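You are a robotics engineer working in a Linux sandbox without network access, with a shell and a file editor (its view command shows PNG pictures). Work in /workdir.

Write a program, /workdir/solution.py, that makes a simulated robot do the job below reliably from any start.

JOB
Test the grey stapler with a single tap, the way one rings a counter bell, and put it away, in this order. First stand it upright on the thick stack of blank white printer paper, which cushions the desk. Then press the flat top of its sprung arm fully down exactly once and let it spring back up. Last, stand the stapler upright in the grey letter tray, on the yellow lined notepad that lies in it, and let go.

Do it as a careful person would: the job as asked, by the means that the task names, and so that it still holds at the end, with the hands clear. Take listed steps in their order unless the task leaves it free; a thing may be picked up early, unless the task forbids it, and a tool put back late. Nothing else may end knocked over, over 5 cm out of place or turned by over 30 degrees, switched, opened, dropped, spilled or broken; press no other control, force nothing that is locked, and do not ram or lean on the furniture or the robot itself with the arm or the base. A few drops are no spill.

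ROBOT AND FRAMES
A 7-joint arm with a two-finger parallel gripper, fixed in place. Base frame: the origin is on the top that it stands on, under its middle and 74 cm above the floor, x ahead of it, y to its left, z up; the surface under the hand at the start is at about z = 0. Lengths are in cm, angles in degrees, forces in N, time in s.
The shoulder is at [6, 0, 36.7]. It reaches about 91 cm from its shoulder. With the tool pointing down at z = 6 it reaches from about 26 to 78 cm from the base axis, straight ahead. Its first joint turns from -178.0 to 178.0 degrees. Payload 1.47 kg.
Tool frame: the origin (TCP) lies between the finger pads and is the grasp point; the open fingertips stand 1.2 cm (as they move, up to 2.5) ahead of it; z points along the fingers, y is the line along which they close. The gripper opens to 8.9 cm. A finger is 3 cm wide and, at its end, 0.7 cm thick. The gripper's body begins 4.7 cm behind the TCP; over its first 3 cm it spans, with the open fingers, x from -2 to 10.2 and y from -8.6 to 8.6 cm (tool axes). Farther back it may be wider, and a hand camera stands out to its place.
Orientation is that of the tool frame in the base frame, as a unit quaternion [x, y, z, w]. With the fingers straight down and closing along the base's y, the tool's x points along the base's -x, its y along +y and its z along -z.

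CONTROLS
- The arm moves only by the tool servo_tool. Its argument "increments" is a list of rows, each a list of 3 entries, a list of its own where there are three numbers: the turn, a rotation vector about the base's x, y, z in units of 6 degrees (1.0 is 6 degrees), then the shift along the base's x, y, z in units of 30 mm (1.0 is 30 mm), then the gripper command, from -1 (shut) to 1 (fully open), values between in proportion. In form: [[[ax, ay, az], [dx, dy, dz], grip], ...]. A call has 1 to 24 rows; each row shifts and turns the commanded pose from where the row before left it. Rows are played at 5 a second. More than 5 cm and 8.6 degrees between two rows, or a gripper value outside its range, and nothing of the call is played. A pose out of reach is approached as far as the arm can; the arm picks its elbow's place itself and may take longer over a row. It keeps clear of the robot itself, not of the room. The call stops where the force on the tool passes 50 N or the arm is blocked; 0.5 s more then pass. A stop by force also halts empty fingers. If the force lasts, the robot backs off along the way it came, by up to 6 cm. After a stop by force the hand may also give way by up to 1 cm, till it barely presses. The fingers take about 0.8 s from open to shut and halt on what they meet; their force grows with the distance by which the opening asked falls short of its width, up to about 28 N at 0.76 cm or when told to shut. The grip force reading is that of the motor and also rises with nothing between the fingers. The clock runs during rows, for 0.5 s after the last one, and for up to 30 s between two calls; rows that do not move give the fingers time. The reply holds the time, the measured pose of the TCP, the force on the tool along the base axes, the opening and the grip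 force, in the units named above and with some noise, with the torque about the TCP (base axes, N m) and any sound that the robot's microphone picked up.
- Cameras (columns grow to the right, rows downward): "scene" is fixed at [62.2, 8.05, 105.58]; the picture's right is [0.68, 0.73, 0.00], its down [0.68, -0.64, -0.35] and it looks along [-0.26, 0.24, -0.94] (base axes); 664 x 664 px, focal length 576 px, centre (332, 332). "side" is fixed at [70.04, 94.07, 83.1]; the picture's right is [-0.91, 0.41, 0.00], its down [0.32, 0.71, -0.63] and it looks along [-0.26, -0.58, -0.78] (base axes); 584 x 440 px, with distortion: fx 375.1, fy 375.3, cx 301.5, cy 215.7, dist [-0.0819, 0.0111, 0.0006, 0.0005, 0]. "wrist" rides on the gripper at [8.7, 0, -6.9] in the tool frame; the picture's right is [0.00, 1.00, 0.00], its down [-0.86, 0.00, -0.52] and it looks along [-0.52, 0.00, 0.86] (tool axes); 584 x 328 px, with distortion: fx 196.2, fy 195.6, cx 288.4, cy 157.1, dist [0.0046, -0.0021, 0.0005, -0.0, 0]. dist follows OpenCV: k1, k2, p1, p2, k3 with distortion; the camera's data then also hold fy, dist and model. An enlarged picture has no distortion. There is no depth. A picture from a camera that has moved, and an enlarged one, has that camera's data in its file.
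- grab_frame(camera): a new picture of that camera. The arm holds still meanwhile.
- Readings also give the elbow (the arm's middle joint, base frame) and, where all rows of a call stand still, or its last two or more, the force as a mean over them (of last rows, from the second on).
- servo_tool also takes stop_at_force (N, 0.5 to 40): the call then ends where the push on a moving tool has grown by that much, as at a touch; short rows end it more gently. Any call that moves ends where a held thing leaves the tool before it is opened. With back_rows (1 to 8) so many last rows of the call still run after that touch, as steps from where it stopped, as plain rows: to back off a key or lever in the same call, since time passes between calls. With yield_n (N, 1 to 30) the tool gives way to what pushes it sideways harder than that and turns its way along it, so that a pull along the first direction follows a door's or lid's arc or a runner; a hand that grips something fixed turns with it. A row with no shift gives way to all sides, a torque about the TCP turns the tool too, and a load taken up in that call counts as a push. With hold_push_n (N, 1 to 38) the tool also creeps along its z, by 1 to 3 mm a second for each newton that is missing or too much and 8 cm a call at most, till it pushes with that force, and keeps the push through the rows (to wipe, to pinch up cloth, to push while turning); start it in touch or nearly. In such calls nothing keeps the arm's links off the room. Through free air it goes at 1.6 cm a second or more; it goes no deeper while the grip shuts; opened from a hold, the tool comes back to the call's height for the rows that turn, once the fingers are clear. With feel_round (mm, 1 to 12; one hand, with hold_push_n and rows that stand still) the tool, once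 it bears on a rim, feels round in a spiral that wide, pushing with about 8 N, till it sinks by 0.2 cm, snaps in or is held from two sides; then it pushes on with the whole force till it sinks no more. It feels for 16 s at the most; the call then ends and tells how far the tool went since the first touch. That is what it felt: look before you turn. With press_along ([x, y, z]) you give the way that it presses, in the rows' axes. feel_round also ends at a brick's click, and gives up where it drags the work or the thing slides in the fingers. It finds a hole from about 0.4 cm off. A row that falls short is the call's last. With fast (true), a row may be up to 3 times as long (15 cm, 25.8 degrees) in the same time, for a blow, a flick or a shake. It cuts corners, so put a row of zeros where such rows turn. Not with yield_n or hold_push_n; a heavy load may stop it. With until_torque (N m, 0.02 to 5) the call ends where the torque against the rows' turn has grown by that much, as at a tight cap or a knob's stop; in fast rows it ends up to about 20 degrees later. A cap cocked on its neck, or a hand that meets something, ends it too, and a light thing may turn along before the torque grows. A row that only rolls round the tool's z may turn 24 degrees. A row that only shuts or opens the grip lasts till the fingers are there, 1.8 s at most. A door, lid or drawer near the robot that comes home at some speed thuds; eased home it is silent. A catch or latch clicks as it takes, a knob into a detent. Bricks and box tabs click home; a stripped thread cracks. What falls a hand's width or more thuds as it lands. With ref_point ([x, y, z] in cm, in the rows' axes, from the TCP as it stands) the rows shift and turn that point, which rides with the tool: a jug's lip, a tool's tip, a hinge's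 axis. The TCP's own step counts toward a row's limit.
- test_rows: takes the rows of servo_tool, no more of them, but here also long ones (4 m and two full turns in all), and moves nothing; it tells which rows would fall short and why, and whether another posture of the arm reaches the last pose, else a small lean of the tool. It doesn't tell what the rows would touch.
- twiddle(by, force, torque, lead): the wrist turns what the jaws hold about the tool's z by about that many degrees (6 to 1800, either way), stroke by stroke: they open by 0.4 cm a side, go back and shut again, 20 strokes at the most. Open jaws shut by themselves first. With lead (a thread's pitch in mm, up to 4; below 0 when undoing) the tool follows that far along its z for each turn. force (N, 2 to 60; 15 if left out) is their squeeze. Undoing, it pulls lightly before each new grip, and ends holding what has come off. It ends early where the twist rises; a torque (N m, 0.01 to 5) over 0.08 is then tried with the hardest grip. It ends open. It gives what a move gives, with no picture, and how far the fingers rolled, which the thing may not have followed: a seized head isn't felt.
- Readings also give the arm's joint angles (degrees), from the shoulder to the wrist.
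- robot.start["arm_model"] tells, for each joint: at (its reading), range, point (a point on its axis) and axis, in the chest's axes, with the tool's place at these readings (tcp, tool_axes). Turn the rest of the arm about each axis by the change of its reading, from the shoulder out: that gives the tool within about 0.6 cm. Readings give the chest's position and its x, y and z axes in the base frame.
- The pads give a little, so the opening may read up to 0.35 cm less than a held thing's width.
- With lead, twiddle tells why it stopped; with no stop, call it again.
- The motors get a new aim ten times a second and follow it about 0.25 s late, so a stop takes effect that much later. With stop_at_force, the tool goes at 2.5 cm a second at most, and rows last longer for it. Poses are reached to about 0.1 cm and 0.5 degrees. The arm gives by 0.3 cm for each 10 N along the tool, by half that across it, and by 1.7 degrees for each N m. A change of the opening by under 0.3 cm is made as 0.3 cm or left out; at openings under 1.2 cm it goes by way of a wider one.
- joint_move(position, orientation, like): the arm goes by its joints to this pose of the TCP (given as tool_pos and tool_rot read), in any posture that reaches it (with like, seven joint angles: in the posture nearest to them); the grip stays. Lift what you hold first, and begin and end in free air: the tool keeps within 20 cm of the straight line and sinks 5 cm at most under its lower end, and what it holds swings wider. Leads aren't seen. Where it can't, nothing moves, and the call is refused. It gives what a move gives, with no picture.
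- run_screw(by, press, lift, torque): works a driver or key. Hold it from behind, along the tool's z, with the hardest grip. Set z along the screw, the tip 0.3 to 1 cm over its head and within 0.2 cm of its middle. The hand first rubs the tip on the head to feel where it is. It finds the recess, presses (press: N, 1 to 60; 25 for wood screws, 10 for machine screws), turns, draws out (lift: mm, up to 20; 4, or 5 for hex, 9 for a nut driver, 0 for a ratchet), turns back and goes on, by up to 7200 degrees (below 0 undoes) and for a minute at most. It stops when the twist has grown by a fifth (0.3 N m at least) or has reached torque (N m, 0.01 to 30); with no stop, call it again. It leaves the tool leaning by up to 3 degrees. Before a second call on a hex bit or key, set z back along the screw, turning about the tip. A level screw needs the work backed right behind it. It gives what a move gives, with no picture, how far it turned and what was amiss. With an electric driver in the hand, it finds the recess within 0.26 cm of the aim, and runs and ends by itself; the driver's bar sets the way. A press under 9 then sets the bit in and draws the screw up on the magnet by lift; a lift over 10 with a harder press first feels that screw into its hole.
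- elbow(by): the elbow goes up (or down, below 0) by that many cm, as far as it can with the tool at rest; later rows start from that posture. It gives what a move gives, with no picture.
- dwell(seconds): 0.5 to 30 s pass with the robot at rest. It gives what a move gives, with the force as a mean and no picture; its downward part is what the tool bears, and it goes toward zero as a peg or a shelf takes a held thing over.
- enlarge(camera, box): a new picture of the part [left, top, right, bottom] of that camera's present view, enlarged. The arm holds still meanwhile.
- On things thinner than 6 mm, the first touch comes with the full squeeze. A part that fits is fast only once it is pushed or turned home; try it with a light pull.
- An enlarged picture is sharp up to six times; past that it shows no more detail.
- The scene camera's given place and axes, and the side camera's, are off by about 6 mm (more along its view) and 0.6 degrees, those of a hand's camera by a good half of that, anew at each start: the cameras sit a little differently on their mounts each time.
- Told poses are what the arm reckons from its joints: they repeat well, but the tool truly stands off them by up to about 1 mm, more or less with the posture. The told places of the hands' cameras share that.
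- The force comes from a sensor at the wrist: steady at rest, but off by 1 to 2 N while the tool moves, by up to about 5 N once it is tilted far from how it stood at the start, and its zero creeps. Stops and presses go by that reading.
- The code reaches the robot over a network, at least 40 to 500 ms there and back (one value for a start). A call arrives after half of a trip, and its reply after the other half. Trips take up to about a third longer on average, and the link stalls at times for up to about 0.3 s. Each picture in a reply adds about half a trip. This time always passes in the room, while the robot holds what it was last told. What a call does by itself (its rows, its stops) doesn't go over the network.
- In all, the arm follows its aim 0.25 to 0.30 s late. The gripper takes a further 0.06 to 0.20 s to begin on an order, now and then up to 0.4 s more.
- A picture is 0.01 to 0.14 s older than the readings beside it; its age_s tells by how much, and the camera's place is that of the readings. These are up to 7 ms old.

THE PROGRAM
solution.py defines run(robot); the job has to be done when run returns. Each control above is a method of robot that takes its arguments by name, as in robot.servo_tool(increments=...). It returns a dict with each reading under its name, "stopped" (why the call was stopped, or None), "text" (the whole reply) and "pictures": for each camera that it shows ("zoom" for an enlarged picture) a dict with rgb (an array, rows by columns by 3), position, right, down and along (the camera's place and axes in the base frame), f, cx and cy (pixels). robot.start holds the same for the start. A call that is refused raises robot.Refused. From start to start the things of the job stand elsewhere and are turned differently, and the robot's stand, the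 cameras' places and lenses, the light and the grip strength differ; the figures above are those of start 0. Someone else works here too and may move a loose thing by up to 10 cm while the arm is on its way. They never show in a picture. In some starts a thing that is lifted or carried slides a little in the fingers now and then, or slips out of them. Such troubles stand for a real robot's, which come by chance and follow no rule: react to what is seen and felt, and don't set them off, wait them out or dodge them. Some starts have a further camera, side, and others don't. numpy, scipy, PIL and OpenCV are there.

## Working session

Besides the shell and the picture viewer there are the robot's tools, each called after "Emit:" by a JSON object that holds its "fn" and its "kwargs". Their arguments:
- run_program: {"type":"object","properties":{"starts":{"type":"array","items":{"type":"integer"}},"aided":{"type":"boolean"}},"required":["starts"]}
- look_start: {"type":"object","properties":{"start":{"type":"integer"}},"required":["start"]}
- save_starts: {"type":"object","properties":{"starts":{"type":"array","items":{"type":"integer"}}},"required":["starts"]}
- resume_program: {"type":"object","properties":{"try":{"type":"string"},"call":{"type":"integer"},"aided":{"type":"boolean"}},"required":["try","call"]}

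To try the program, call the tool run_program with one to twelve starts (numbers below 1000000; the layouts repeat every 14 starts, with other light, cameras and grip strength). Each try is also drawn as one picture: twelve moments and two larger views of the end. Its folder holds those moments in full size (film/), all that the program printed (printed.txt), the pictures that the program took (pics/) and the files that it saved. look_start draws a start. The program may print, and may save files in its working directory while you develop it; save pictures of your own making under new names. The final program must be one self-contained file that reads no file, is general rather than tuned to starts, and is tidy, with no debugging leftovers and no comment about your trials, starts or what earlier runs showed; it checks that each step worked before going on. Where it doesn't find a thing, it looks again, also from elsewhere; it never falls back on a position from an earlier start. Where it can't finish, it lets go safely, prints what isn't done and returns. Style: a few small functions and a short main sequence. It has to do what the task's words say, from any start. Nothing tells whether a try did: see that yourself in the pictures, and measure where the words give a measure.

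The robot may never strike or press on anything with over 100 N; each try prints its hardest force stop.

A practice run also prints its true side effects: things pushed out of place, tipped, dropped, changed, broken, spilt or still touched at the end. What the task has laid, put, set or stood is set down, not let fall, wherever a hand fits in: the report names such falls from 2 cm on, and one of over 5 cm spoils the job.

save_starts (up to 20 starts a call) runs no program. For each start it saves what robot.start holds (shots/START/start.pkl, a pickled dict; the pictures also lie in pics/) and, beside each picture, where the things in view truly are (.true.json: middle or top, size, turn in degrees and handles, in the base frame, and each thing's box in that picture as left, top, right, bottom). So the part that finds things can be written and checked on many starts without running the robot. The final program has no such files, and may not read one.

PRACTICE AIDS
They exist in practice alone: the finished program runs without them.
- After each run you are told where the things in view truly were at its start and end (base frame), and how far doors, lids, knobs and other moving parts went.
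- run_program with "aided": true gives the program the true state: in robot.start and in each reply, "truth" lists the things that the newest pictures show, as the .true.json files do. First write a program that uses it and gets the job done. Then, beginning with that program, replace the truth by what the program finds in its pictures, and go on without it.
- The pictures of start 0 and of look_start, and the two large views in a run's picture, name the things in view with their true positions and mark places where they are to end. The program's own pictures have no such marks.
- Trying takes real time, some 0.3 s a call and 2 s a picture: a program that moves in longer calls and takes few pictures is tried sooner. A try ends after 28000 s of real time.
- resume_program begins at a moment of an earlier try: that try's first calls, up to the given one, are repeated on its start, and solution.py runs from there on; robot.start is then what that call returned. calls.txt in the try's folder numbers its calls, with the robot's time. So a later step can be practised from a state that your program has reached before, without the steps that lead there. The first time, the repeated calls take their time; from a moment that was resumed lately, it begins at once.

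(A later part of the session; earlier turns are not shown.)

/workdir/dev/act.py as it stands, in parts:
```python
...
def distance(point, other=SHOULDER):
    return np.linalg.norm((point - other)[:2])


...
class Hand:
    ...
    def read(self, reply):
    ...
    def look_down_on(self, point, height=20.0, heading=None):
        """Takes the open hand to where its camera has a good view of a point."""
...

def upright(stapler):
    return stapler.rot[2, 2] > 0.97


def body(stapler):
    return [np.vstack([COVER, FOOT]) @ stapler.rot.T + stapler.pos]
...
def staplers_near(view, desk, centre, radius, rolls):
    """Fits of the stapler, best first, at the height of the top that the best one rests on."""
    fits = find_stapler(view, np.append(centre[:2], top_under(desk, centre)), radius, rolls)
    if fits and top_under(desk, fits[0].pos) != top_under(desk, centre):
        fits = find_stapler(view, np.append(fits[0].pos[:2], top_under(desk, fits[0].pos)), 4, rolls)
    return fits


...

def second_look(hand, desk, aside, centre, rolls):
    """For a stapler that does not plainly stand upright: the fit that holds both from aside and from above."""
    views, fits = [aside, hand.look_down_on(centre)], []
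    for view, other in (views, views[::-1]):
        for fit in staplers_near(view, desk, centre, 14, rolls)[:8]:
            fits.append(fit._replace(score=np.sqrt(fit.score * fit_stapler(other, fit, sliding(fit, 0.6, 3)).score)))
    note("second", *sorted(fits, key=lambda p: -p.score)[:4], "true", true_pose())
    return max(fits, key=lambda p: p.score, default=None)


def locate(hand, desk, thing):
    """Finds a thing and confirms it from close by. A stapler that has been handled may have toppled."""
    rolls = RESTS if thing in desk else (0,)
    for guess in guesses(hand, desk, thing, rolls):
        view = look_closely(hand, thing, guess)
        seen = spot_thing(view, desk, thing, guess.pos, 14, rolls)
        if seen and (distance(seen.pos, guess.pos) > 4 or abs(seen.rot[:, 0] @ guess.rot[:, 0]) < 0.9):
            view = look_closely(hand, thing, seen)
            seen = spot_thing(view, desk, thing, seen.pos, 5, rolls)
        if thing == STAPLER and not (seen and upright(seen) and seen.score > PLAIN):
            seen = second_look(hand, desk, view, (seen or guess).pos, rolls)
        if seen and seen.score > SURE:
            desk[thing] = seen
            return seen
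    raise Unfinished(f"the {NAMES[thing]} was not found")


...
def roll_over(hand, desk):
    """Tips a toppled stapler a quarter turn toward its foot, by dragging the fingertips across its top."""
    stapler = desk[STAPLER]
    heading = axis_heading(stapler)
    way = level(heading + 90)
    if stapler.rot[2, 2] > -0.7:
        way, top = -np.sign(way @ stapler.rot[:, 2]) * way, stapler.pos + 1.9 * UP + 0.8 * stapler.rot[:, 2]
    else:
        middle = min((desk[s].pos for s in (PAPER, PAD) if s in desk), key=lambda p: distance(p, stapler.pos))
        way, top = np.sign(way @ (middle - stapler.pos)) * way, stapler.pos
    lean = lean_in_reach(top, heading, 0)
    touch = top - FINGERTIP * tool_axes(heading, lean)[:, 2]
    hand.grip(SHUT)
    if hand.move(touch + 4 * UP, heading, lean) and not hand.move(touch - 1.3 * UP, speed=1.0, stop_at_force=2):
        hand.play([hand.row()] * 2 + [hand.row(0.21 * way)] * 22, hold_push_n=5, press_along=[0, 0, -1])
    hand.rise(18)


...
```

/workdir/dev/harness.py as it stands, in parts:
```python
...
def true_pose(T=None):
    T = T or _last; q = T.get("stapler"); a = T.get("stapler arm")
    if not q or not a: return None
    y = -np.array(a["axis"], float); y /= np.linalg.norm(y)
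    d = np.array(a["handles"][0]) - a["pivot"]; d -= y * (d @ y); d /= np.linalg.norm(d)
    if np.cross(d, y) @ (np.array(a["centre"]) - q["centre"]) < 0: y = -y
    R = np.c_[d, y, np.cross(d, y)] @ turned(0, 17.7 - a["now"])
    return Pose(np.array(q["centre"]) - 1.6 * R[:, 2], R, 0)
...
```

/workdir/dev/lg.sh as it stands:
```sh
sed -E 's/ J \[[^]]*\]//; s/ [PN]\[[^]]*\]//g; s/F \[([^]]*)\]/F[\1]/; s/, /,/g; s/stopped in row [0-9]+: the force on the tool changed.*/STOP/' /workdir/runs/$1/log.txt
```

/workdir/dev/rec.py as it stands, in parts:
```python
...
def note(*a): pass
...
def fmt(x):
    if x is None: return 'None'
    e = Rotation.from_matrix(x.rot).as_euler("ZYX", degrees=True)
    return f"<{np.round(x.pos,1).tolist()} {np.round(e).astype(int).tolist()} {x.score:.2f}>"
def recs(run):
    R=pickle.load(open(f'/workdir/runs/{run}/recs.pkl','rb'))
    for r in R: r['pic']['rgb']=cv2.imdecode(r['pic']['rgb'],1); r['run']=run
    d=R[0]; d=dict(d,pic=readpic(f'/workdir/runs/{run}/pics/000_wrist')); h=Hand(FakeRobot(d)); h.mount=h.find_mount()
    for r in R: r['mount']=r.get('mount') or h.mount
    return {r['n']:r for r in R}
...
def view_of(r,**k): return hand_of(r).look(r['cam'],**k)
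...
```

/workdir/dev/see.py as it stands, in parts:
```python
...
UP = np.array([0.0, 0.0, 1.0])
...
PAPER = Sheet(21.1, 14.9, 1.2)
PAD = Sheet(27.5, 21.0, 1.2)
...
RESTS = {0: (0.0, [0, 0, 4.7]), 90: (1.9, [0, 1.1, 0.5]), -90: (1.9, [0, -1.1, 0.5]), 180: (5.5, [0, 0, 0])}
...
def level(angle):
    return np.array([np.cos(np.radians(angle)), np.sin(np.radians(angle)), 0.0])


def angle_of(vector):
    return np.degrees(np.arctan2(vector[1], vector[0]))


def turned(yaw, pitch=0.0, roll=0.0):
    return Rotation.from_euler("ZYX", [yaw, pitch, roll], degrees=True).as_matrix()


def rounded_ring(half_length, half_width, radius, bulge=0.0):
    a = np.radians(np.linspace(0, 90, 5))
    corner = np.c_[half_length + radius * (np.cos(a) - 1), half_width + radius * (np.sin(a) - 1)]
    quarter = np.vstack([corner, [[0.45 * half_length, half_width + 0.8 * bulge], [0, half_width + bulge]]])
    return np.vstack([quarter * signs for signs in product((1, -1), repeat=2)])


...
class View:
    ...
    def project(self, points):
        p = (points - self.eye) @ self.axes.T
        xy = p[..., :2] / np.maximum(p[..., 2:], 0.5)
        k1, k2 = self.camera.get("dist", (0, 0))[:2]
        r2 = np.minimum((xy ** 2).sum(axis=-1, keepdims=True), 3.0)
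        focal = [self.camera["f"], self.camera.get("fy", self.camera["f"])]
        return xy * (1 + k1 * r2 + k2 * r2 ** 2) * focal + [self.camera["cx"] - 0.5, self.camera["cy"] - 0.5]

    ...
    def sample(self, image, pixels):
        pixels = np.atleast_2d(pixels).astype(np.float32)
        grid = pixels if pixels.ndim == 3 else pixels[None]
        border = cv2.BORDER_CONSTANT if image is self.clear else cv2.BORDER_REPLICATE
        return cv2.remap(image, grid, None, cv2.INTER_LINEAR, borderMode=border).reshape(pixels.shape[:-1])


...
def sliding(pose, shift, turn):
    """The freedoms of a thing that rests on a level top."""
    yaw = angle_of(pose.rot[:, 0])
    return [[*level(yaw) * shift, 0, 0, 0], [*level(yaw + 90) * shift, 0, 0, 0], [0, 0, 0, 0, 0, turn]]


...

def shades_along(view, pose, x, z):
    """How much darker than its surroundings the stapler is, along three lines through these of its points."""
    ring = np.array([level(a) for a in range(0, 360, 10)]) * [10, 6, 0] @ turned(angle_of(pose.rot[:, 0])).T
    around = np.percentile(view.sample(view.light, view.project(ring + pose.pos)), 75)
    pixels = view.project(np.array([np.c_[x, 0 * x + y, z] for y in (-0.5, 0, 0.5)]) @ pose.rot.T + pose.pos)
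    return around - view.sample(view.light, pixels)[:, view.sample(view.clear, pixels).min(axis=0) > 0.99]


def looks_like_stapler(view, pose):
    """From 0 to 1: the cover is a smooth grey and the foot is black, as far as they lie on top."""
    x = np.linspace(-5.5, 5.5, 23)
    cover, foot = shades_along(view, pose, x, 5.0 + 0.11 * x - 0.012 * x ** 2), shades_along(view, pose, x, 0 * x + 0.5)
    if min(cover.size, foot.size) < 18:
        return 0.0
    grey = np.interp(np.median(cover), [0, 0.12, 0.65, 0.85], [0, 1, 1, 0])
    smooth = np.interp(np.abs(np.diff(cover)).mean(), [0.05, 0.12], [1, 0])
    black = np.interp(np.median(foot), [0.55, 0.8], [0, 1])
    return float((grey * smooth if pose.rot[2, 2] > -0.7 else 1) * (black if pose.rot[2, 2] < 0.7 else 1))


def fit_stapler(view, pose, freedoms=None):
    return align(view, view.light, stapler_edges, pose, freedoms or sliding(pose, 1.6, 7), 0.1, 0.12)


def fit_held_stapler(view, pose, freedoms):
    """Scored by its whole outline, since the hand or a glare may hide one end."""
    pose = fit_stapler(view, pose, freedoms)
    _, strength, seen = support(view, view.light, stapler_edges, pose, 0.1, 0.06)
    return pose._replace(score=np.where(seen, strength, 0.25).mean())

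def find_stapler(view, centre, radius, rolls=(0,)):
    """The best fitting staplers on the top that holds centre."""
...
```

```bash
cd /workdir/dev; for s in 59 60 61 62; do echo "== $s"; sh lg.sh 026_start$s | grep -E '^[0-9]+ (grip|move|deliver>grip|deliver>let_go|deliver>lower|pick_up>grip)|left the' | cut -c1-200; done
```

```text
== 59
20 pick_up>grip 22.2 [43.2,26.3,20.0] h62 l-0 r-0 F[0.1,0.0,-0.1] g 6.0 S[29.3,32.0,1.6] y62 t0 arm -0.0  
26 pick_up>grip 31.9 [29.5,31.9,4.2] h61 l0 r0 F[-1.5,1.2,0.6] g 3.53 S[29.5,32.0,1.6] y61 t0 arm 0.0  
33 move 40.5 [50.2,37.7,7.4] h-15 l-0 r0 F[-0.1,-0.2,-2.2] g 3.53 S[50.2,37.7,4.8] y-15 t0 arm -0.0  
34 move 42.8 [50.1,37.5,7.4] h-15 l-0 r-38 F[-0.3,-0.7,-1.5] g 3.53 S[49.7,36.0,5.4] y-15 t38 arm -0.0  
35 grip 44.1 [50.1,37.5,7.5] h-15 l-0 r-38 F[-0.2,-0.3,0.6] g 5.97 S[49.6,36.4,2.8] y-20 t0 arm -0.0  
51 pick_up>grip 65.5 [49.5,36.4,5.4] h-21 l-0 r0 F[-0.1,0.1,0.0] g 3.53 S[49.6,36.4,2.8] y-20 t0 arm -0.0  
57 deliver>lower>move 73.7 [50.1,37.7,5.5] h-15 l1 r0 F[-0.2,-0.3,-1.7] g 3.53 S[50.2,37.7,2.9] y-15 t1 arm -0.0 STOP
58 deliver>grip 75.0 [50.1,37.7,5.6] h-15 l1 r0 F[-0.2,-0.2,0.0] g 5.97 S[50.2,37.7,2.8] y-15 t0 arm -0.0  
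71 pick_up>grip 95.0 [49.4,38.0,5.6] h-16 l27 r-0 F[-0.4,-1.0,-0.1] g 3.53 S[50.2,37.8,2.8] y-16 t0 arm -0.0  
78 move 104.5 [64.8,52.7,10.5] h48 l27 r0 F[0.0,-0.5,-3.2] g 3.53 S[65.3,53.4,7.7] y48 t0 arm -0.0  
79 move 107.0 [64.8,52.6,10.4] h48 l27 r-45 F[-0.5,-1.5,-2.8] g 3.53 S[66.6,51.7,8.4] y29 t40 arm -0.0  
80 grip 108.3 [64.8,52.6,10.5] h48 l27 r-45 F[-0.5,-1.1,0.6] g 5.97 S[65.9,52.3,2.8] y29 t0 arm -0.0  
96 pick_up>grip 131.8 [65.1,51.8,5.6] h28 l27 r0 F[-0.4,-0.8,-0.7] g 3.53 S[65.9,52.3,2.8] y28 t0 arm -0.0  
102 deliver>lower>move 140.6 [64.8,52.8,5.6] h47 l28 r0 F[0.4,-0.3,-1.3] g 3.53 S[65.5,53.6,2.9] y48 t1 arm 0.1 STOP
103 deliver>grip 141.9 [64.8,52.8,5.5] h48 l28 r-0 F[0.1,-0.5,-0.7] g 5.97 S[65.4,53.6,2.8] y48 t0 arm -0.0  
== 60
20 pick_up>grip 18.1 [48.0,20.7,20.0] h83 l-0 r-0 F[0.0,0.0,0.0] g 6.0 S[32.5,20.3,1.6] y-97 t0 arm -0.0  
26 pick_up>grip 26.6 [32.4,20.2,4.3] h83 l0 r0 F[0.2,-0.5,0.2] g 3.51 S[32.4,20.3,1.6] y-97 t0 arm 0.0  
28 move 27.8 [32.4,20.2,7.5] h83 l0 r0 F[0.2,0.3,-2.3] g 3.51 S[32.4,20.3,4.8] y-97 t1 arm -0.0  
29 move 30.8 [32.3,20.3,7.5] h83 l0 r-50 F[1.0,-1.2,-3.4] g 3.51 S[34.5,20.1,5.8] y-97 t51 arm -0.0  
30 grip 31.9 [32.3,20.3,7.5] h83 l0 r-50 F[0.9,-1.1,-1.0] g 5.97 S[33.7,20.5,1.6] y-90 t0 arm -0.0  
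46 pick_up>grip 50.4 [33.6,20.6,4.2] h90 l-0 r-0 F[0.6,0.0,0.1] g 3.51 S[33.6,20.5,1.6] y-90 t0 arm 0.0  
50 deliver>carry>move 53.7 [39.9,28.4,8.9] h47 l-0 r0 F[-0.1,-0.3,-0.1] g 0.0 S[37.2,24.9,1.6] y-113 t0 arm -0.0 stopped in row 7: the held thing left the tool; the commanded pose is  
51 deliver>let_go>grip 55.0 [39.9,28.4,8.9] h47 l-0 r0 F[0.0,-0.2,0.2] g 6.0 S[37.2,24.9,1.6] y-113 t0 arm -0.0  
52 deliver>let_go>rise>move 56.4 [39.9,28.4,18.0] h47 l-0 r0 F[0.1,0.1,-0.4] g 6.0 S[37.2,24.9,1.6] y-113 t0 arm -0.0  
68 pick_up>grip 76.1 [37.2,25.0,4.2] h67 l-0 r0 F[0.2,-0.5,0.5] g 3.48 S[37.1,24.9,1.6] y-113 t0 arm -0.0  
78 deliver>lower>move 87.9 [49.4,40.0,5.6] h-17 l-3 r-0 F[0.1,0.0,-2.2] g 3.51 S[49.3,40.0,2.9] y163 t1 arm -0.0 STOP
79 deliver>grip 89.1 [49.4,40.0,5.6] h-17 l-3 r-0 F[0.1,0.0,0.0] g 5.97 S[49.3,40.0,2.8] y163 t0 arm -0.0  
92 pick_up>grip 106.9 [48.2,40.4,5.2] h-17 l27 r0 F[0.2,-0.8,0.0] g 3.51 S[49.4,40.0,2.8] y163 t0 arm 0.2  
99 move 115.5 [64.6,53.0,10.4] h49 l27 r0 F[0.6,-1.3,-1.9] g 3.51 S[65.4,54.0,7.4] y-131 t1 arm -0.0  
100 move 117.3 [64.5,52.9,10.5] h49 l27 r29 F[0.8,-1.0,-1.8] g 3.51 S[63.9,54.9,7.7] y-118 t26 arm -0.0  
101 grip 118.4 [64.5,52.9,10.5] h49 l27 r29 F[0.9,-1.1,0.3] g 5.97 S[64.5,55.0,2.8] y-121 t0 arm -0.0  
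117 pick_up>grip 137.1 [64.0,54.2,5.4] h58 l27 r0 F[0.2,-1.3,0.7] g 3.51 S[64.5,55.0,2.8] y-121 t0 arm -0.0  
123 deliver>lower>move 144.9 [64.8,53.3,5.4] h49 l26 r0 F[0.3,-1.2,-0.2] g 3.51 S[65.4,54.0,2.9] y-131 t0 arm 0.3 STOP
124 deliver>grip 146.2 [64.8,53.2,5.3] h49 l26 r0 F[0.5,-1.3,0.2] g 6.03 S[65.5,54.0,2.8] y-131 t0 arm -0.0  
== 61
20 pick_up>grip 30.3 [44.4,35.4,20.1] h117 l2 r-0 F[0.1,0.3,-0.3] g 6.01 S[31.4,27.2,1.6] y-66 t0 arm -0.0  
36 pick_up>grip 59.6 [32.3,22.1,4.2] h112 l-0 r0 F[0.6,0.5,-0.1] g 3.53 S[32.3,22.1,1.6] y-68 t0 arm 0.0  
43 move 70.5 [48.8,34.2,7.6] h42 l-1 r-0 F[0.4,0.0,-2.2] g 3.53 S[48.9,34.2,4.9] y-137 t0 arm -0.0  
44 move 73.3 [48.9,34.2,7.6] h42 l-1 r50 F[-0.3,0.2,-2.7] g 3.53 S[47.5,35.6,5.8] y-138 t50 arm -0.0  
45 grip 74.9 [48.9,34.2,7.6] h42 l-1 r50 F[-0.3,0.2,-0.2] g 5.96 S[48.1,35.5,2.8] y-142 t0 arm -0.0  
61 pick_up>grip 100.4 [47.9,35.5,5.5] h38 l0 r-0 F[0.6,-0.9,0.3] g 3.53 S[48.0,35.6,2.8] y-142 t0 arm -0.0  
67 deliver>lower>move 110.8 [48.8,34.1,5.5] h42 l1 r-0 F[-0.3,-0.3,-1.5] g 3.53 S[48.9,34.2,2.8] y-138 t0 arm -0.0 STOP
68 deliver>grip 112.4 [48.8,34.1,5.5] h42 l1 r-0 F[0.0,0.3,0.1] g 5.96 S[48.9,34.2,2.8] y-138 t0 arm -0.0  
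81 pick_up>grip 135.3 [48.1,33.5,5.3] h43 l27 r0 F[-0.1,0.4,1.0] g 3.53 S[48.9,34.2,2.8] y-138 t0 arm 0.0  
88 move 147.3 [64.5,53.0,10.3] h49 l28 r0 F[-0.5,0.9,-2.9] g 3.53 S[65.3,53.8,7.8] y-131 t1 arm -0.0  
89 move 149.9 [64.5,52.8,10.5] h49 l28 r30 F[-0.1,0.4,-2.7] g 3.53 S[64.2,54.4,8.3] y-118 t26 arm -0.0  
90 grip 151.5 [64.5,52.9,10.5] h49 l28 r30 F[0.1,0.6,0.0] g 5.96 S[65.1,54.5,2.8] y-123 t0 arm -0.0  
106 pick_up>grip 179.4 [64.4,53.5,5.3] h57 l27 r-0 F[-0.4,0.6,0.1] g 3.53 S[65.1,54.5,2.8] y-123 t0 arm -0.0  
110 deliver>lower>move 187.8 [64.5,53.0,5.3] h57 l27 r0 F[0.1,0.3,-1.4] g 3.53 S[65.2,54.0,2.8] y-123 t0 arm -0.0 STOP
111 deliver>grip 189.4 [64.5,53.0,5.3] h57 l27 r0 F[0.1,0.9,-0.1] g 6.05 S[65.2,54.0,2.8] y-123 t0 arm -0.0  
== 62
20 pick_up>grip 22.0 [16.0,48.1,19.9] h44 l0 r-0 F[0.0,0.0,0.3] g 6.0 S[25.2,36.1,1.6] y-136 t0 arm -0.0  
26 pick_up>grip 30.8 [25.1,36.0,4.3] h45 l-0 r-0 F[1.0,-0.4,0.5] g 3.52 S[25.2,36.2,1.6] y-135 t0 arm -0.0  
33 move 38.5 [38.8,27.8,7.5] h42 l-1 r-0 F[0.3,0.0,-2.2] g 3.52 S[38.9,28.0,4.9] y-138 t0 arm -0.0  
34 move 40.8 [38.8,27.9,7.6] h42 l-1 r-50 F[0.0,0.1,-1.9] g 3.52 S[40.5,26.5,5.7] y-136 t50 arm -0.0  
35 grip 42.1 [38.8,27.9,7.6] h42 l-1 r-50 F[0.1,0.0,0.2] g 5.96 S[40.3,26.9,2.8] y-133 t0 arm -0.0  
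51 pick_up>grip 61.0 [40.3,26.8,5.4] h47 l0 r0 F[0.0,0.0,0.9] g 3.52 S[40.3,26.9,2.8] y-133 t0 arm -0.0  
57 deliver>lower>move 69.1 [38.9,27.9,5.4] h42 l0 r-0 F[0.1,-0.2,-1.8] g 3.52 S[38.9,28.0,2.8] y-138 t0 arm -0.0 STOP
58 deliver>grip 70.3 [38.9,27.9,5.4] h42 l0 r-0 F[0.2,-0.1,0.4] g 5.96 S[39.0,28.0,2.8] y-138 t0 arm -0.0  
73 pick_up>grip 90.2 [38.6,27.6,5.3] h42 l15 r-0 F[0.2,-0.2,0.4] g 3.52 S[39.0,28.0,2.8] y-138 t0 arm -0.0  
80 move 100.0 [62.0,50.1,10.5] h49 l15 r-0 F[0.2,-0.2,-2.2] g 3.52 S[62.4,50.6,7.7] y-131 t2 arm -0.0  
81 move 102.3 [61.9,50.2,10.5] h48 l15 r-50 F[-0.4,0.1,-2.3] g 3.52 S[63.9,49.1,8.7] y-142 t48 arm -0.0  
82 grip 103.6 [61.9,50.2,10.5] h48 l15 r-50 F[0.0,0.0,0.2] g 6.04 S[65.4,48.4,3.1] y-133 t91 arm -0.0  
118 pick_up>grip 161.1 [62.2,50.4,5.4] h47 l15 r-0 F[1.1,-0.9,0.4] g 3.52 S[62.6,50.9,2.8] y-133 t0 arm -0.0  
122 deliver>lower>move 167.7 [61.8,50.6,5.4] h47 l15 r-0 F[0.3,-0.1,-1.6] g 3.52 S[62.2,51.1,2.8] y-133 t0 arm -0.0 STOP
123 deliver>grip 169.0 [61.8,50.6,5.4] h47 l15 r-0 F[0.2,-0.3,0.1] g 5.96 S[62.2,51.1,2.8] y-133 t0 arm -0.0  
```

View /workdir/dev/m1.png

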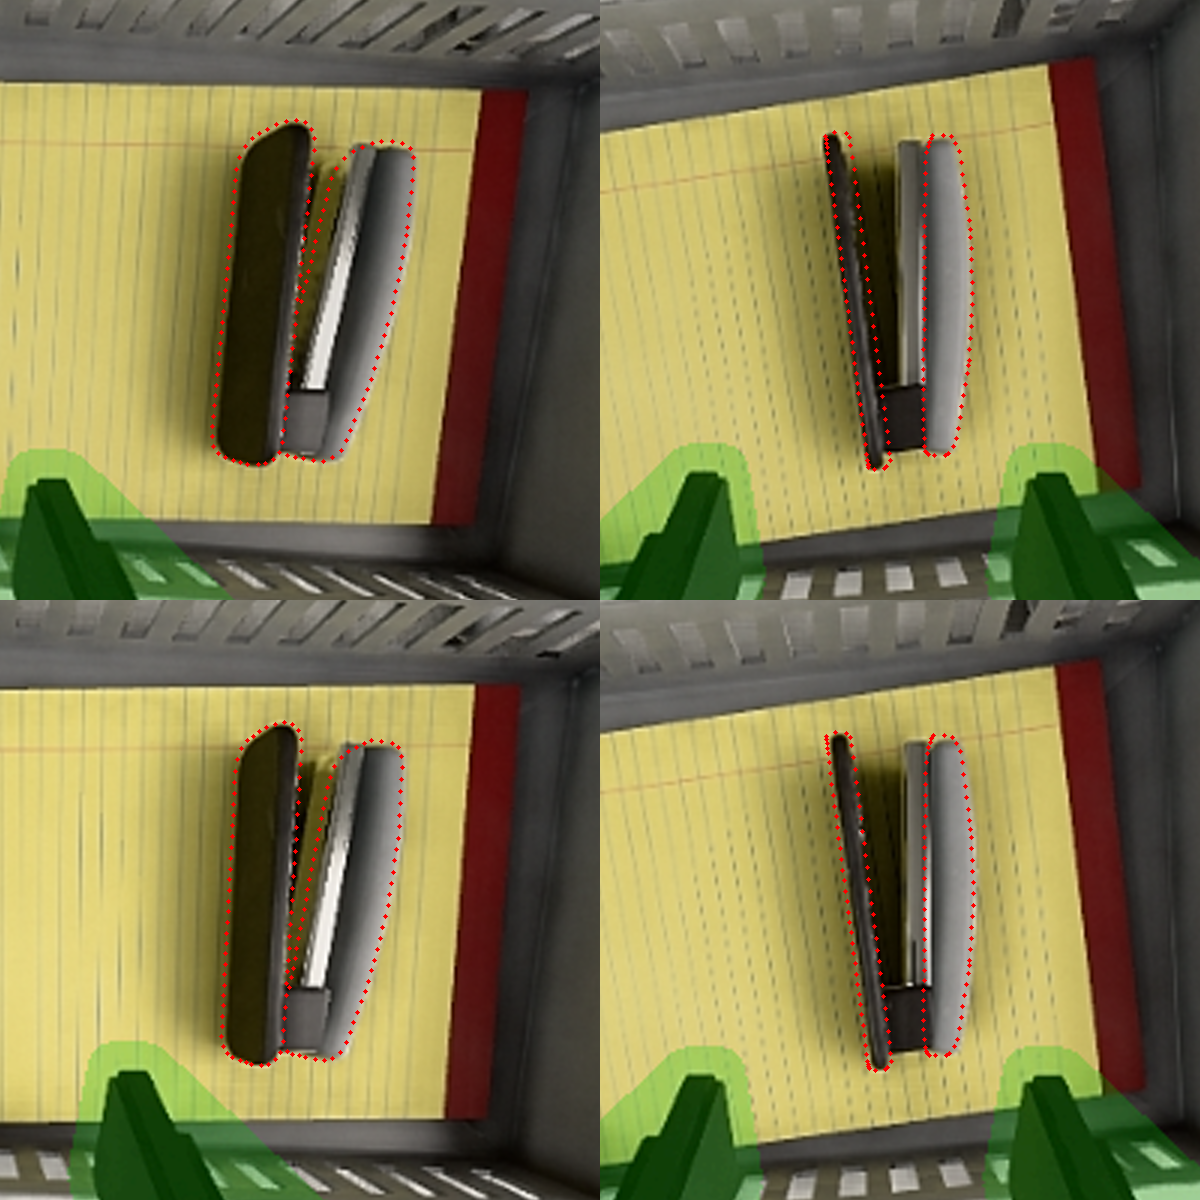

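```bash
cd /workdir; cp solution.py dev/sol_exp.py; printf 'def run(robot):\n    robot.dwell(seconds=1)\n' > solution.py; sed -n '45,52p;98,104p;115,126p' runs/026_start60/calls.txt | cut -c1-160
```

```text
45 48.3 s grab_frame
46 50.4 s servo_tool
47 50.4 s grab_frame
48 51.7 s servo_tool
49 51.8 s grab_frame
50 53.7 s servo_tool
51 55.0 s servo_tool
52 56.4 s servo_tool
98 114.4 s servo_tool
99 115.5 s servo_tool
100 117.3 s servo_tool
101 118.4 s servo_tool
102 119.7 s servo_tool
103 119.8 s grab_frame
104 122.4 s servo_tool
115 135.1 s servo_tool
116 135.1 s grab_frame
117 137.1 s servo_tool
118 137.2 s grab_frame
119 138.4 s servo_tool
120 138.5 s grab_frame
121 139.6 s servo_tool
122 139.7 s grab_frame
123 144.9 s servo_tool
124 146.2 s servo_tool
125 148.6 s servo_tool
126 151.1 s servo_tool
```

Emit:
{"fn": "resume_program", "kwargs": {"try": "026_start60", "call": 86}}

```text
start 60: the program ran to its end; ended at 100 s after 1 calls; force stops 0; side effects: none; picture: runs/027_start60/film.png
truly, at the start (base frame, cm): stapler middle [32.5, 20.3, 1.6], turned -97.0 degrees; printer paper stack middle [49.3, 40.0, 0.6], turned -133.0 degrees; stapler arm middle [32.4, 20.2, 4.1], turned to -0.0 degrees (shut 0.0, open 9.0); letter tray top [67.2, 53.0, 0.4], turned -135.0 degrees
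truly, at the end (base frame, cm): stapler middle [49.3, 40.0, 2.8], turned 163.0 degrees; printer paper stack middle [49.3, 40.0, 0.6], turned -133.0 degrees; stapler arm middle [49.2, 40.0, 5.3], turned to -0.0 degrees (shut 0.0, open 9.0); letter tray top [67.2, 53.0, 0.4], turned -135.0 degrees; control key middle [57.4, 14.8, 0.6], slid to -0.0 (shut 0.0, open 0.1); function key middle [56.1, 13.2, 0.6], slid to -0.0 (shut 0.0, open 0.1); left shift key middle [58.3, 12.9, 0.7], slid to -0.0 (shut 0.0, open 0.1); letter z key middle [56.3, 10.5, 0.7], slid to -0.0 (shut 0.0, open 0.1); caps lock key middle [60.0, 12.0, 0.8], slid to -0.0 (shut 0.0, open 0.1); booklet middle [47.8, 6.3, 0.7], its own corners [[38.5, -2.3, 0.3], [39.3, -2.5, 0.5], [44.0, 17.9, 0.1], [43.3, 18.1, 0.0]], 52% lying open; letter a key middle [58.4, 10.0, 0.8], slid to -0.0 (shut 0.0, open 0.1); letter s key middle [57.1, 8.5, 0.8], slid to -0.0 (shut 0.0, open 0.1); note sheet middle [47.4, 4.7, 0.9], its own corners [[38.6, -1.7, 0.3], [51.5, -5.4, 1.2], [56.3, 11.1, 1.2], [43.3, 14.8, 0.1]], 100% lying open; letter d key middle [55.9, 7.1, 0.8], slid to -0.0 (shut 0.0, open 0.1); tab key middle [61.6, 11.0, 0.9], slid to -0.0 (shut 0.0, open 0.1); letter q key middle [60.1, 9.2, 0.9], slid to -0.0 (shut 0.0, open 0.1)
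truly, parts that move: stapler arm turns from 0 (shut) to 9 (open) degrees: -0 at the start, -0 to -0 on the way, -0 at the end; control key slides from 0 (shut) to 1 (open) mm: -0 at the start, -0 to -0 on the way, -0 at the end; function key slides from 0 (shut) to 1 (open) mm: -0 at the start, -0 to -0 on the way, -0 at the end; left shift key slides from 0 (shut) to 1 (open) mm: -0 at the start, -0 to -0 on the way, -0 at the end; caps lock key slides from 0 (shut) to 1 (open) mm: -0 at the start, -0 to -0 on the way, -0 at the end; tab key slides from 0 (shut) to 1 (open) mm: -0 at the start, -0 to -0 on the way, -0 at the end; letter z key slides from 0 (shut) to 1 (open) mm: -0 at the start, -0 to -0 on the way, -0 at the end; grave key slides from 0 (shut) to 1 (open) mm: -0 at the start, -0 to -0 on the way, -0 at the end
```

Emit:
{"fn": "resume_program", "kwargs": {"try": "026_start60", "call": 103}}

```text
start 60: the program ran to its end; ended at 122 s after 1 calls; force stops 0; side effects: stapler was let fall 4 cm into its place; picture: runs/028_start60/film.png
truly, at the start (base frame, cm): stapler middle [32.5, 20.3, 1.6], turned -97.0 degrees; printer paper stack middle [49.3, 40.0, 0.6], turned -133.0 degrees; stapler arm middle [32.4, 20.2, 4.1], turned to -0.0 degrees (shut 0.0, open 9.0); letter tray top [67.2, 53.0, 0.4], turned -135.0 degrees
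truly, at the end (base frame, cm): stapler middle [64.2, 55.3, 2.8], turned -122.0 degrees; printer paper stack middle [49.3, 40.0, 0.6], turned -133.0 degrees; stapler arm middle [64.2, 55.2, 5.3], turned to -0.0 degrees (shut 0.0, open 9.0); letter tray top [67.2, 53.0, 0.4], turned -135.0 degrees; letter tray middle [67.2, 53.0, 3.3], turned -135.0 degrees; notepad middle [66.4, 53.7, 0.8], turned -132.0 degrees; calculator middle [93.0, 54.8, 1.0], turned -127.0 degrees; sticky notes middle [95.5, 41.0, 0.5], turned -140.0 degrees; control key middle [57.4, 14.8, 0.6], slid to -0.0 (shut 0.0, open 0.1); left shift key middle [58.3, 12.9, 0.7], slid to -0.0 (shut 0.0, open 0.1); function key middle [56.1, 13.2, 0.6], slid to -0.0 (shut 0.0, open 0.1); caps lock key middle [60.0, 12.0, 0.8], slid to -0.0 (shut 0.0, open 0.1); laptop control key middle [85.5, 15.6, 4.9], slid to -0.0 (shut 0.0, open 0.1)
truly, parts that move: stapler arm turns from 0 (shut) to 9 (open) degrees: -0 at the start, -0 to 0.2 on the way, -0 at the end; control key slides from 0 (shut) to 1 (open) mm: -0 at the start, -0 to -0 on the way, -0 at the end; function key slides from 0 (shut) to 1 (open) mm: -0 at the start, -0 to -0 on the way, -0 at the end; left shift key slides from 0 (shut) to 1 (open) mm: -0 at the start, -0 to -0 on the way, -0 at the end; letter z key slides from 0 (shut) to 1 (open) mm: -0 at the start, -0 to -0 on the way, -0 at the end; caps lock key slides from 0 (shut) to 1 (open) mm: -0 at the start, -0 to -0 on the way, -0 at the end; letter a key slides from 0 (shut) to 1 (open) mm: -0 at the start, -0 to -0 on the way, -0 at the end; letter s key slides from 0 (shut) to 1 (open) mm: -0 at the start, -0 to -0 on the way, -0 at the end
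```

```bash
cd /workdir/dev; cat > t15.py <<'E'
from rec import *
P={'020_start49':[(100,98),(104,95),(128,130),(132,130)],'022_start43':[(35,37),(41,39)],'024_start57':[(64,70),(67,70)],'024_start58':[(69,75),(72,75)],'024_start64':[(75,78),(88,91),(101,104)],'026_start62':[(86,88),(94,96),(102,104)]}
out=[]
for run,ps in P.items():
    R=recs(run)
    for a,b in ps:
        T=true_pose(R[a]['truth']); top=0 if T.pos[2]<2.3 and T.rot[2,2]>-0.7 else 1.2
        v,w=view_of(R[a]),view_of(R[b])
        print(run,a,b,'true',fmt(T),R[b]['who'][-40:])
        C=[]
        for x in (v,w):
            for f in find_stapler(x,np.append(T.pos[:2],top),14,RESTS)[:8]:
                g,h=[fit_stapler(y,f,sliding(f,0.6,3)) for y in (v,w)]
                ok=abs(f.rot[:,2]@T.rot[:,2]-1)<0.1 and np.linalg.norm(f.pos-T.pos)<1.6
                xs=np.linspace(-6,-4.5,4)
                hinge=np.median(shades_along(w,h,xs,0*xs+1.8))
                xs=np.linspace(-5.5,5.5,23)
                cov=shades_along(w,h,xs,5.0+.11*xs-.012*xs**2); ft=shades_along(w,h,xs,0*xs+.5)
                px=w.project(np.c_[xs,0*xs,4.7+.11*xs-.012*xs**2]@h.rot.T+h.pos)
                C.append((np.sqrt(g.score*h.score),ok,fmt(h),round(g.score,2),round(looks_like_stapler(w,h),2),'hinge %.2f cover %.2f foot %.2f yel %.2f'%(hinge,np.median(cov),np.median(ft),np.median(w.sample(w.yellow,px)))))
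        C.sort(key=lambda c:-c[0])
        for c in [c for c in C if c[1]][:1]+[c for c in C if not c[1]][:2]: print('    %.2f'%c[0],*c[1:])
E
python3 t15.py 2>&1 | grep -v Warn
```

```text
  return _methods._mean(a, axis=axis, dtype=dtype,
  ret = ret.dtype.type(ret / rcount)
020_start49 100 98 true <[59.4, -4.1, 6.8] [176, -9, -174] 0.00> stands_on>locate>guesses>look
    0.71 True <[58.9, -4.2, 6.7] [-2, 0, 180] 0.88> 0.58 1.0 hinge 1.59 cover 1.69 foot 1.64 yel 0.05
    0.39 False <[59.2, -1.5, 3.1] [6, 0, 90] 0.37> 0.41 0.0 hinge 1.47 cover 1.57 foot 0.31 yel 0.04
    0.39 False <[59.4, -3.5, 3.1] [171, 0, -90] 0.41> 0.36 0.8 hinge 1.71 cover 0.10 foot 1.55 yel -0.03
020_start49 104 95 true <[59.4, -4.1, 6.8] [176, -9, -174] 0.00> on>locate>look_closely>look_down_on>look
    0.78 True <[58.9, -4.2, 6.7] [-2, 0, 180] 0.88> 0.69 1.0 hinge 1.60 cover 1.69 foot 1.66 yel 0.05
    0.43 False <[59.6, -0.7, 3.1] [158, 0, -90] 0.38> 0.49 0.0 hinge 1.80 cover 1.51 foot 0.31 yel 0.06
    0.39 False <[57.6, -3.4, 3.1] [171, 0, -90] 0.44> 0.34 0.55 hinge 1.62 cover 0.07 foot 1.53 yel -0.03
020_start49 128 130 true <[87.5, -3.0, 6.8] [-177, -9, -174] 0.00> on>locate>look_closely>look_down_on>look
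    0.66 True <[86.6, -2.9, 6.7] [-177, 0, 180] 0.78> 0.56 1.0 hinge 1.78 cover 1.64 foot 1.66 yel 0.11
    0.48 False <[86.6, -2.5, 6.7] [175, 0, 180] 0.55> 0.42 1.0 hinge 1.79 cover 1.68 foot 1.69 yel 0.12
    0.47 False <[84.8, -3.0, 6.7] [8, 0, 180] 0.45> 0.48 1.0 hinge 1.57 cover 1.64 foot 1.64 yel 0.11
020_start49 132 130 true <[87.5, -3.0, 6.8] [-177, -9, -174] 0.00> on>locate>look_closely>look_down_on>look
    0.69 True <[86.6, -2.9, 6.7] [-177, 0, 180] 0.78> 0.61 1.0 hinge 1.78 cover 1.64 foot 1.66 yel 0.11
    0.53 False <[84.8, -3.1, 6.7] [7, 0, 180] 0.54> 0.51 1.0 hinge 1.56 cover 1.61 foot 1.63 yel 0.11
    0.52 False <[84.8, -3.1, 6.7] [-173, 0, -180] 0.51> 0.53 1.0 hinge 1.85 cover 1.61 foot 1.63 yel 0.11
022_start43 35 37 true <[29.0, 29.5, 1.9] [139, 0, -92] 0.00> on>locate>look_closely>look_down_on>look
    0.42 False <[29.4, 30.2, 5.5] [-43, 0, 180] 0.48> 0.36 1.0 hinge nan cover 0.84 foot 1.19 yel 0.05
    0.42 False <[29.6, 30.1, 5.5] [151, 0, 180] 0.59> 0.29 1.0 hinge 2.14 cover 0.72 foot 1.70 yel 0.02
022_start43 41 39 true <[29.0, 29.5, 1.9] [139, 0, -92] 0.00> locate>look_closely>look_down_on>look
    0.49 False <[28.3, 28.8, 1.9] [-41, 0, -90] 0.48> 0.5 0.0 hinge nan cover -0.05 foot 2.01 yel 0.00
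    0.49 False <[28.3, 28.9, 1.9] [-43, 0, -90] 0.46> 0.51 0.0 hinge nan cover -0.05 foot 2.01 yel 0.00
024_start57 64 70 true <[58.3, 54.9, 3.1] [46, 0, 92] 0.00> survey>look_down_on>look
    0.56 True <[58.5, 54.8, 3.1] [45, 0, 90] 0.48> 0.65 1.0 hinge 1.75 cover 0.35 foot 1.40 yel -0.10
    0.48 False <[60.7, 54.4, 6.7] [45, 0, 180] 0.49> 0.46 1.0 hinge 1.80 cover 1.49 foot 1.19 yel 0.99
    0.44 False <[51.9, 46.0, 6.7] [138, 0, 180] 0.45> 0.44 1.0 hinge nan cover 1.25 foot 0.90 yel -0.10
024_start57 67 70 true <[58.3, 54.9, 3.1] [46, 0, 92] 0.00> survey>look_down_on>look
    0.55 True <[58.5, 54.8, 3.1] [45, 0, 90] 0.48> 0.62 1.0 hinge 1.75 cover 0.35 foot 1.40 yel -0.10
    0.39 False <[60.7, 54.4, 6.7] [45, 0, 180] 0.49> 0.3 1.0 hinge 1.80 cover 1.49 foot 1.19 yel 0.99
    0.38 False <[60.7, 54.4, 6.7] [-135, 0, -180] 0.49> 0.3 1.0 hinge 0.38 cover 1.48 foot 1.19 yel 0.94
024_start58 69 75 true <[62.3, 51.4, 3.1] [-155, 0, -91] 0.00> survey>look_down_on>look
    0.62 True <[62.3, 51.3, 3.1] [-156, 0, -90] 0.58> 0.65 1.0 hinge 1.66 cover 0.22 foot 0.94 yel 0.03
    0.48 False <[62.7, 50.4, 3.1] [24, 0, -90] 0.43> 0.55 0.82 hinge 0.59 cover 0.10 foot 1.01 yel 0.56
    0.47 False <[62.4, 50.9, 3.1] [25, 0, -90] 0.39> 0.55 0.6 hinge 0.53 cover 0.07 foot 1.03 yel 0.55
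024_start58 72 75 true <[62.3, 51.4, 3.1] [-155, 0, -91] 0.00> survey>look_down_on>look
    0.61 True <[62.3, 51.3, 3.1] [-156, 0, -90] 0.58> 0.63 1.0 hinge 1.66 cover 0.22 foot 0.94 yel 0.03
    0.46 False <[62.7, 50.4, 3.1] [24, 0, -90] 0.43> 0.49 0.82 hinge 0.59 cover 0.10 foot 1.01 yel 0.56
    0.40 False <[63.9, 49.9, 3.1] [35, 0, -90] 0.42> 0.38 1.0 hinge 1.35 cover 0.31 foot 1.54 yel 0.61
024_start64 75 78 true <[69.7, 54.1, 3.1] [24, 0, 91] 0.00> survey>look_down_on>look
    0.65 True <[69.7, 53.9, 3.1] [26, 0, 90] 0.67> 0.64 1.0 hinge 1.65 cover 0.29 foot 1.18 yel 0.01
    0.50 False <[68.1, 51.1, 6.7] [23, 0, 180] 0.53> 0.48 1.0 hinge 1.23 cover 1.61 foot 1.47 yel 0.67
    0.49 False <[69.4, 51.6, 6.7] [-156, 0, -180] 0.51> 0.47 1.0 hinge 1.25 cover 1.62 foot 1.45 yel 0.90
024_start64 88 91 true <[69.9, 53.8, 3.1] [23, 0, 91] 0.00> survey>look_down_on>look
    0.65 True <[69.9, 53.5, 3.1] [24, 0, 90] 0.67> 0.64 1.0 hinge 1.66 cover 0.31 foot 1.22 yel 0.01
    0.47 False <[69.5, 50.3, 6.7] [23, 0, 180] 0.44> 0.5 0.67 hinge 1.18 cover 0.86 foot 0.72 yel 0.07
    0.47 False <[69.6, 50.3, 6.7] [23, 0, 180] 0.44> 0.49 0.47 hinge 1.17 cover 0.80 foot 0.67 yel 0.07
024_start64 101 104 true <[70.0, 53.6, 3.1] [23, 0, 91] 0.00> survey>look_down_on>look
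    0.62 True <[70.0, 53.4, 3.1] [24, 0, 90] 0.60> 0.65 1.0 hinge 1.62 cover 0.32 foot 1.24 yel 0.01
    0.46 False <[69.6, 50.2, 6.7] [-158, 0, 180] 0.41> 0.5 0.57 hinge 0.70 cover 0.78 foot 0.69 yel 0.07
    0.45 False <[68.2, 50.5, 6.7] [21, 0, 180] 0.53> 0.38 1.0 hinge 1.27 cover 1.64 foot 1.51 yel 0.57
026_start62 86 88 true <[64.2, 49.5, 3.1] [47, 0, 92] 0.00> _on>locate>second_look>look_down_on>look
    0.54 True <[63.7, 49.8, 3.1] [-132, 0, -90] 0.46> 0.64 0.7 hinge 1.62 cover 0.51 foot 0.91 yel 0.04
    0.52 False <[66.6, 46.3, 3.1] [37, 0, -90] 0.50> 0.53 1.0 hinge 1.71 cover 0.41 foot 0.86 yel 0.63
    0.48 False <[66.0, 48.8, 3.1] [56, 0, -90] 0.42> 0.55 1.0 hinge 1.31 cover 0.13 foot 1.60 yel 0.56
026_start62 94 96 true <[64.2, 49.5, 3.1] [47, 0, 92] 0.00> _up>locate>second_look>look_down_on>look
    0.44 True <[65.2, 48.5, 3.1] [-144, 0, -90] 0.46> 0.41 1.0 hinge 0.86 cover 0.15 foot 1.74 yel 0.41
    0.51 False <[66.5, 46.0, 3.1] [37, 0, -90] 0.48> 0.54 0.71 hinge 1.70 cover 0.41 foot 0.73 yel 0.65
    0.49 False <[65.0, 48.8, 3.1] [-133, 0, 90] 0.44> 0.55 0.23 hinge 0.42 cover 0.03 foot 1.33 yel 0.51
026_start62 102 104 true <[64.2, 49.5, 3.1] [47, 0, 92] 0.00> _up>locate>second_look>look_down_on>look
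    0.53 True <[65.6, 49.3, 3.1] [46, 0, 90] 0.41> 0.68 1.0 hinge 1.47 cover 0.15 foot 1.68 yel 0.10
    0.48 False <[64.9, 48.8, 3.1] [-133, 0, 90] 0.45> 0.52 0.25 hinge 0.41 cover 0.03 foot 1.30 yel 0.51
    0.48 False <[64.9, 48.6, 3.1] [48, 0, -90] 0.41> 0.56 0.26 hinge 0.43 cover 0.03 foot 1.22 yel 0.51
```

```bash
cd /workdir/dev; python3 - <<'E'
s=open('see.py').read()
a=s.index("def shades_along"); b=s.index("def fit_stapler")
s=s[:a]+'''def looks_like_stapler(view, pose):
    """From 0 to 1: the cover is a smooth grey and the foot is black, as far as they lie on top."""
    ring = np.array([level(a) for a in range(0, 360, 10)]) * [10, 6, 0] @ turned(angle_of(pose.rot[:, 0])).T
    around = np.percentile(view.sample(view.light, view.project(ring + pose.pos)), 75)
    x = np.linspace(-5.5, 5.5, 23)
    lines = [view.project(np.array([np.c_[x, 0 * x + y, z] for y in (-0.5, 0, 0.5)]) @ pose.rot.T + pose.pos)
             for z in (5.0 + 0.11 * x - 0.012 * x ** 2, 0 * x + 0.5)]
    lines = [line[:, view.sample(view.clear, line).min(axis=0) > 0.99] for line in lines]
    if min(line.shape[1] for line in lines) < 6:
        return 0.0
    cover, foot = (around - view.sample(view.light, line) for line in lines)
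    smooth = np.interp(np.abs(np.diff(cover)).mean(), [0.05, 0.12], [1, 0])
    if upright(pose):
        return smooth * np.interp(np.median(cover), [0, 0.12, 0.65, 0.85], [0, 1, 1, 0])
    black = np.interp(np.median(foot), [0.55, 0.8], [0, 1])
    plain = np.interp(np.median(view.sample(view.yellow, lines[0])), [0.3, 0.5], [1, 0])
    grey = np.interp(np.median(cover), [0.05, 0.2, 1.1, 1.3], [0, 1, 1, 0])
    return black * plain * (1.0 if upside_down(pose) else smooth * grey)


'''+s[b:]
s=s.replace('''def rounded_ring(''','''def upright(pose):
    return pose.rot[2, 2] > 0.97


def upside_down(pose):
    return pose.rot[2, 2] < -0.7


def rounded_ring(''',1)
open('see.py','w').write(s)
s=open('act.py').read()
s=s.replace('''def upright(stapler):
    return stapler.rot[2, 2] > 0.97


''','')
a=s.index("def second_look"); b=s.index("def locate")
s=s[:a]+'''def second_look(hand, desk, aside, centre, rolls):
    """For a stapler that does not plainly stand upright: the fit that holds both from aside and from above."""
    above, fits = hand.look_down_on(centre), []
    for view, other in ((aside, above), (above, aside)):
        for fit in staplers_near(view, desk, centre, 14, rolls)[:8]:
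            again = fit_stapler(other, fit, sliding(fit, 0.6, 3))
            fits.append(fit._replace(score=np.sqrt(fit.score * again.score * looks_like_stapler(other, again))))
    note("second", *sorted(fits, key=lambda p: -p.score)[:4], "true", true_pose())
    return max(fits, key=lambda p: p.score, default=None)


'''+s[b:]
s=s.replace('''    if stapler.rot[2, 2] > -0.7:
        way, top = -np.sign(way @ stapler.rot[:, 2]) * way, stapler.pos + 1.9 * UP + 0.8 * stapler.rot[:, 2]
    else:
        middle = min((desk[s].pos for s in (PAPER, PAD) if s in desk), key=lambda p: distance(p, stapler.pos))
        way, top = np.sign(way @ (middle - stapler.pos)) * way, stapler.pos
''','''    if upside_down(stapler):
        middle = min((desk[s].pos for s in (PAPER, PAD) if s in desk), key=lambda p: distance(p, stapler.pos))
        way, top = np.sign(way @ (middle - stapler.pos)) * way, stapler.pos
    else:
        way, top = -np.sign(way @ stapler.rot[:, 2]) * way, stapler.pos + 1.9 * UP + 0.8 * stapler.rot[:, 2]
''')
open('act.py','w').write(s)
E
cat > t16.py <<'E'
from rec import *
P={'020_start49':[(100,98),(104,95),(128,130),(132,130)],'024_start57':[(64,70),(67,70)],'024_start58':[(69,75),(72,75)],'024_start64':[(75,78),(88,91),(101,104)],'026_start62':[(86,88),(94,96),(102,104)]}
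for run,ps in P.items():
    R=recs(run)
    for a,b in ps:
        T=true_pose(R[a]['truth']); top=0 if T.pos[2]<2.3 and T.rot[2,2]>-0.7 else 1.2
        v,w=view_of(R[a]),view_of(R[b]); C=[]
        for x,y in ((v,w),(w,v)):
            for f in find_stapler(x,np.append(T.pos[:2],top),14,RESTS)[:8]:
                g=fit_stapler(y,f,sliding(f,0.6,3))
                ok=abs(f.rot[:,2]@T.rot[:,2]-1)<0.1 and np.linalg.norm(f.pos-T.pos)<1.6
                C.append((np.sqrt(f.score*g.score*looks_like_stapler(y,g)),ok,fmt(f)))
        C.sort(key=lambda c:-c[0])
        print(run,a,b,fmt(T),*['| %.2f %s'%(c[0],c[2]) for c in [c for c in C if c[1]][:1]+[c for c in C if not c[1]][:1]])
E
python3 t16.py
```

```text
020_start49 100 98 <[59.4, -4.1, 6.8] [176, -9, -174] 0.00> | 0.67 <[58.8, -4.2, 6.7] [-3, 0, 180] 0.88> | 0.22 <[59.1, -1.5, 3.1] [-7, 0, 90] 0.46>
020_start49 104 95 <[59.4, -4.1, 6.8] [176, -9, -174] 0.00> | 0.71 <[58.9, -4.4, 6.7] [-6, 0, 180] 0.74> | 0.06 <[59.2, -6.2, 3.1] [-178, 0, 90] 0.27>
020_start49 128 130 <[87.5, -3.0, 6.8] [-177, -9, -174] 0.00> | 0.66 <[86.6, -2.9, 6.7] [-177, 0, -180] 0.78> | 0.45 <[84.5, -3.6, 6.7] [13, 0, 180] 0.46>
020_start49 132 130 <[87.5, -3.0, 6.8] [-177, -9, -174] 0.00> | 0.69 <[86.6, -2.9, 6.7] [-177, 0, -180] 0.78> | 0.54 <[85.3, -3.4, 6.7] [12, 0, 180] 0.53>
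024_start57 64 70 <[58.3, 54.9, 3.1] [46, 0, 92] 0.00> | 0.55 <[58.2, 55.1, 3.1] [41, 0, 90] 0.63> | 0.44 <[51.9, 45.9, 6.7] [137, 0, 180] 0.44>
024_start57 67 70 <[58.3, 54.9, 3.1] [46, 0, 92] 0.00> | 0.55 <[58.4, 54.7, 3.1] [45, 0, 90] 0.62> | 0.37 <[61.3, 50.2, 1.2] [41, 0, 0] 0.49>
024_start58 69 75 <[62.3, 51.4, 3.1] [-155, 0, -91] 0.00> | 0.46 <[62.4, 51.3, 3.1] [-156, 0, -90] 0.57> | 0.34 <[53.0, 44.5, 6.7] [-42, 0, 180] 0.41>
024_start58 72 75 <[62.3, 51.4, 3.1] [-155, 0, -91] 0.00> | 0.32 <[62.4, 51.3, 3.1] [-156, 0, -90] 0.57> | 0.29 <[64.5, 46.4, 1.2] [-147, 0, 0] 0.38>
024_start64 75 78 <[69.7, 54.1, 3.1] [24, 0, 91] 0.00> | 0.66 <[69.7, 54.1, 3.1] [26, 0, 90] 0.65> | 0.47 <[68.3, 50.6, 6.7] [-148, 0, -180] 0.51>
024_start64 88 91 <[69.9, 53.8, 3.1] [23, 0, 91] 0.00> | 0.65 <[70.1, 53.6, 3.1] [25, 0, 90] 0.64> | 0.41 <[68.6, 52.7, 3.1] [23, 0, 90] 0.37>
024_start64 101 104 <[70.0, 53.6, 3.1] [23, 0, 91] 0.00> | 0.62 <[70.0, 53.4, 3.1] [24, 0, 90] 0.65> | 0.42 <[68.2, 50.5, 6.7] [22, 0, 180] 0.47>
026_start62 86 88 <[64.2, 49.5, 3.1] [47, 0, 92] 0.00> | 0.45 <[63.8, 49.8, 3.1] [47, 0, 90] 0.37> | 0.32 <[75.6, 44.8, 3.1] [42, 0, 90] 0.29>
026_start62 94 96 <[64.2, 49.5, 3.1] [47, 0, 92] 0.00> | 0.39 <[63.7, 49.9, 3.1] [47, 0, 90] 0.38> | 0.37 <[62.2, 34.7, 6.7] [142, 0, 180] 0.41>
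026_start62 102 104 <[64.2, 49.5, 3.1] [47, 0, 92] 0.00> | 0.44 <[63.8, 49.8, 3.1] [48, 0, 90] 0.45> | 0.39 <[62.9, 35.1, 6.7] [-44, 0, 180] 0.36>
```

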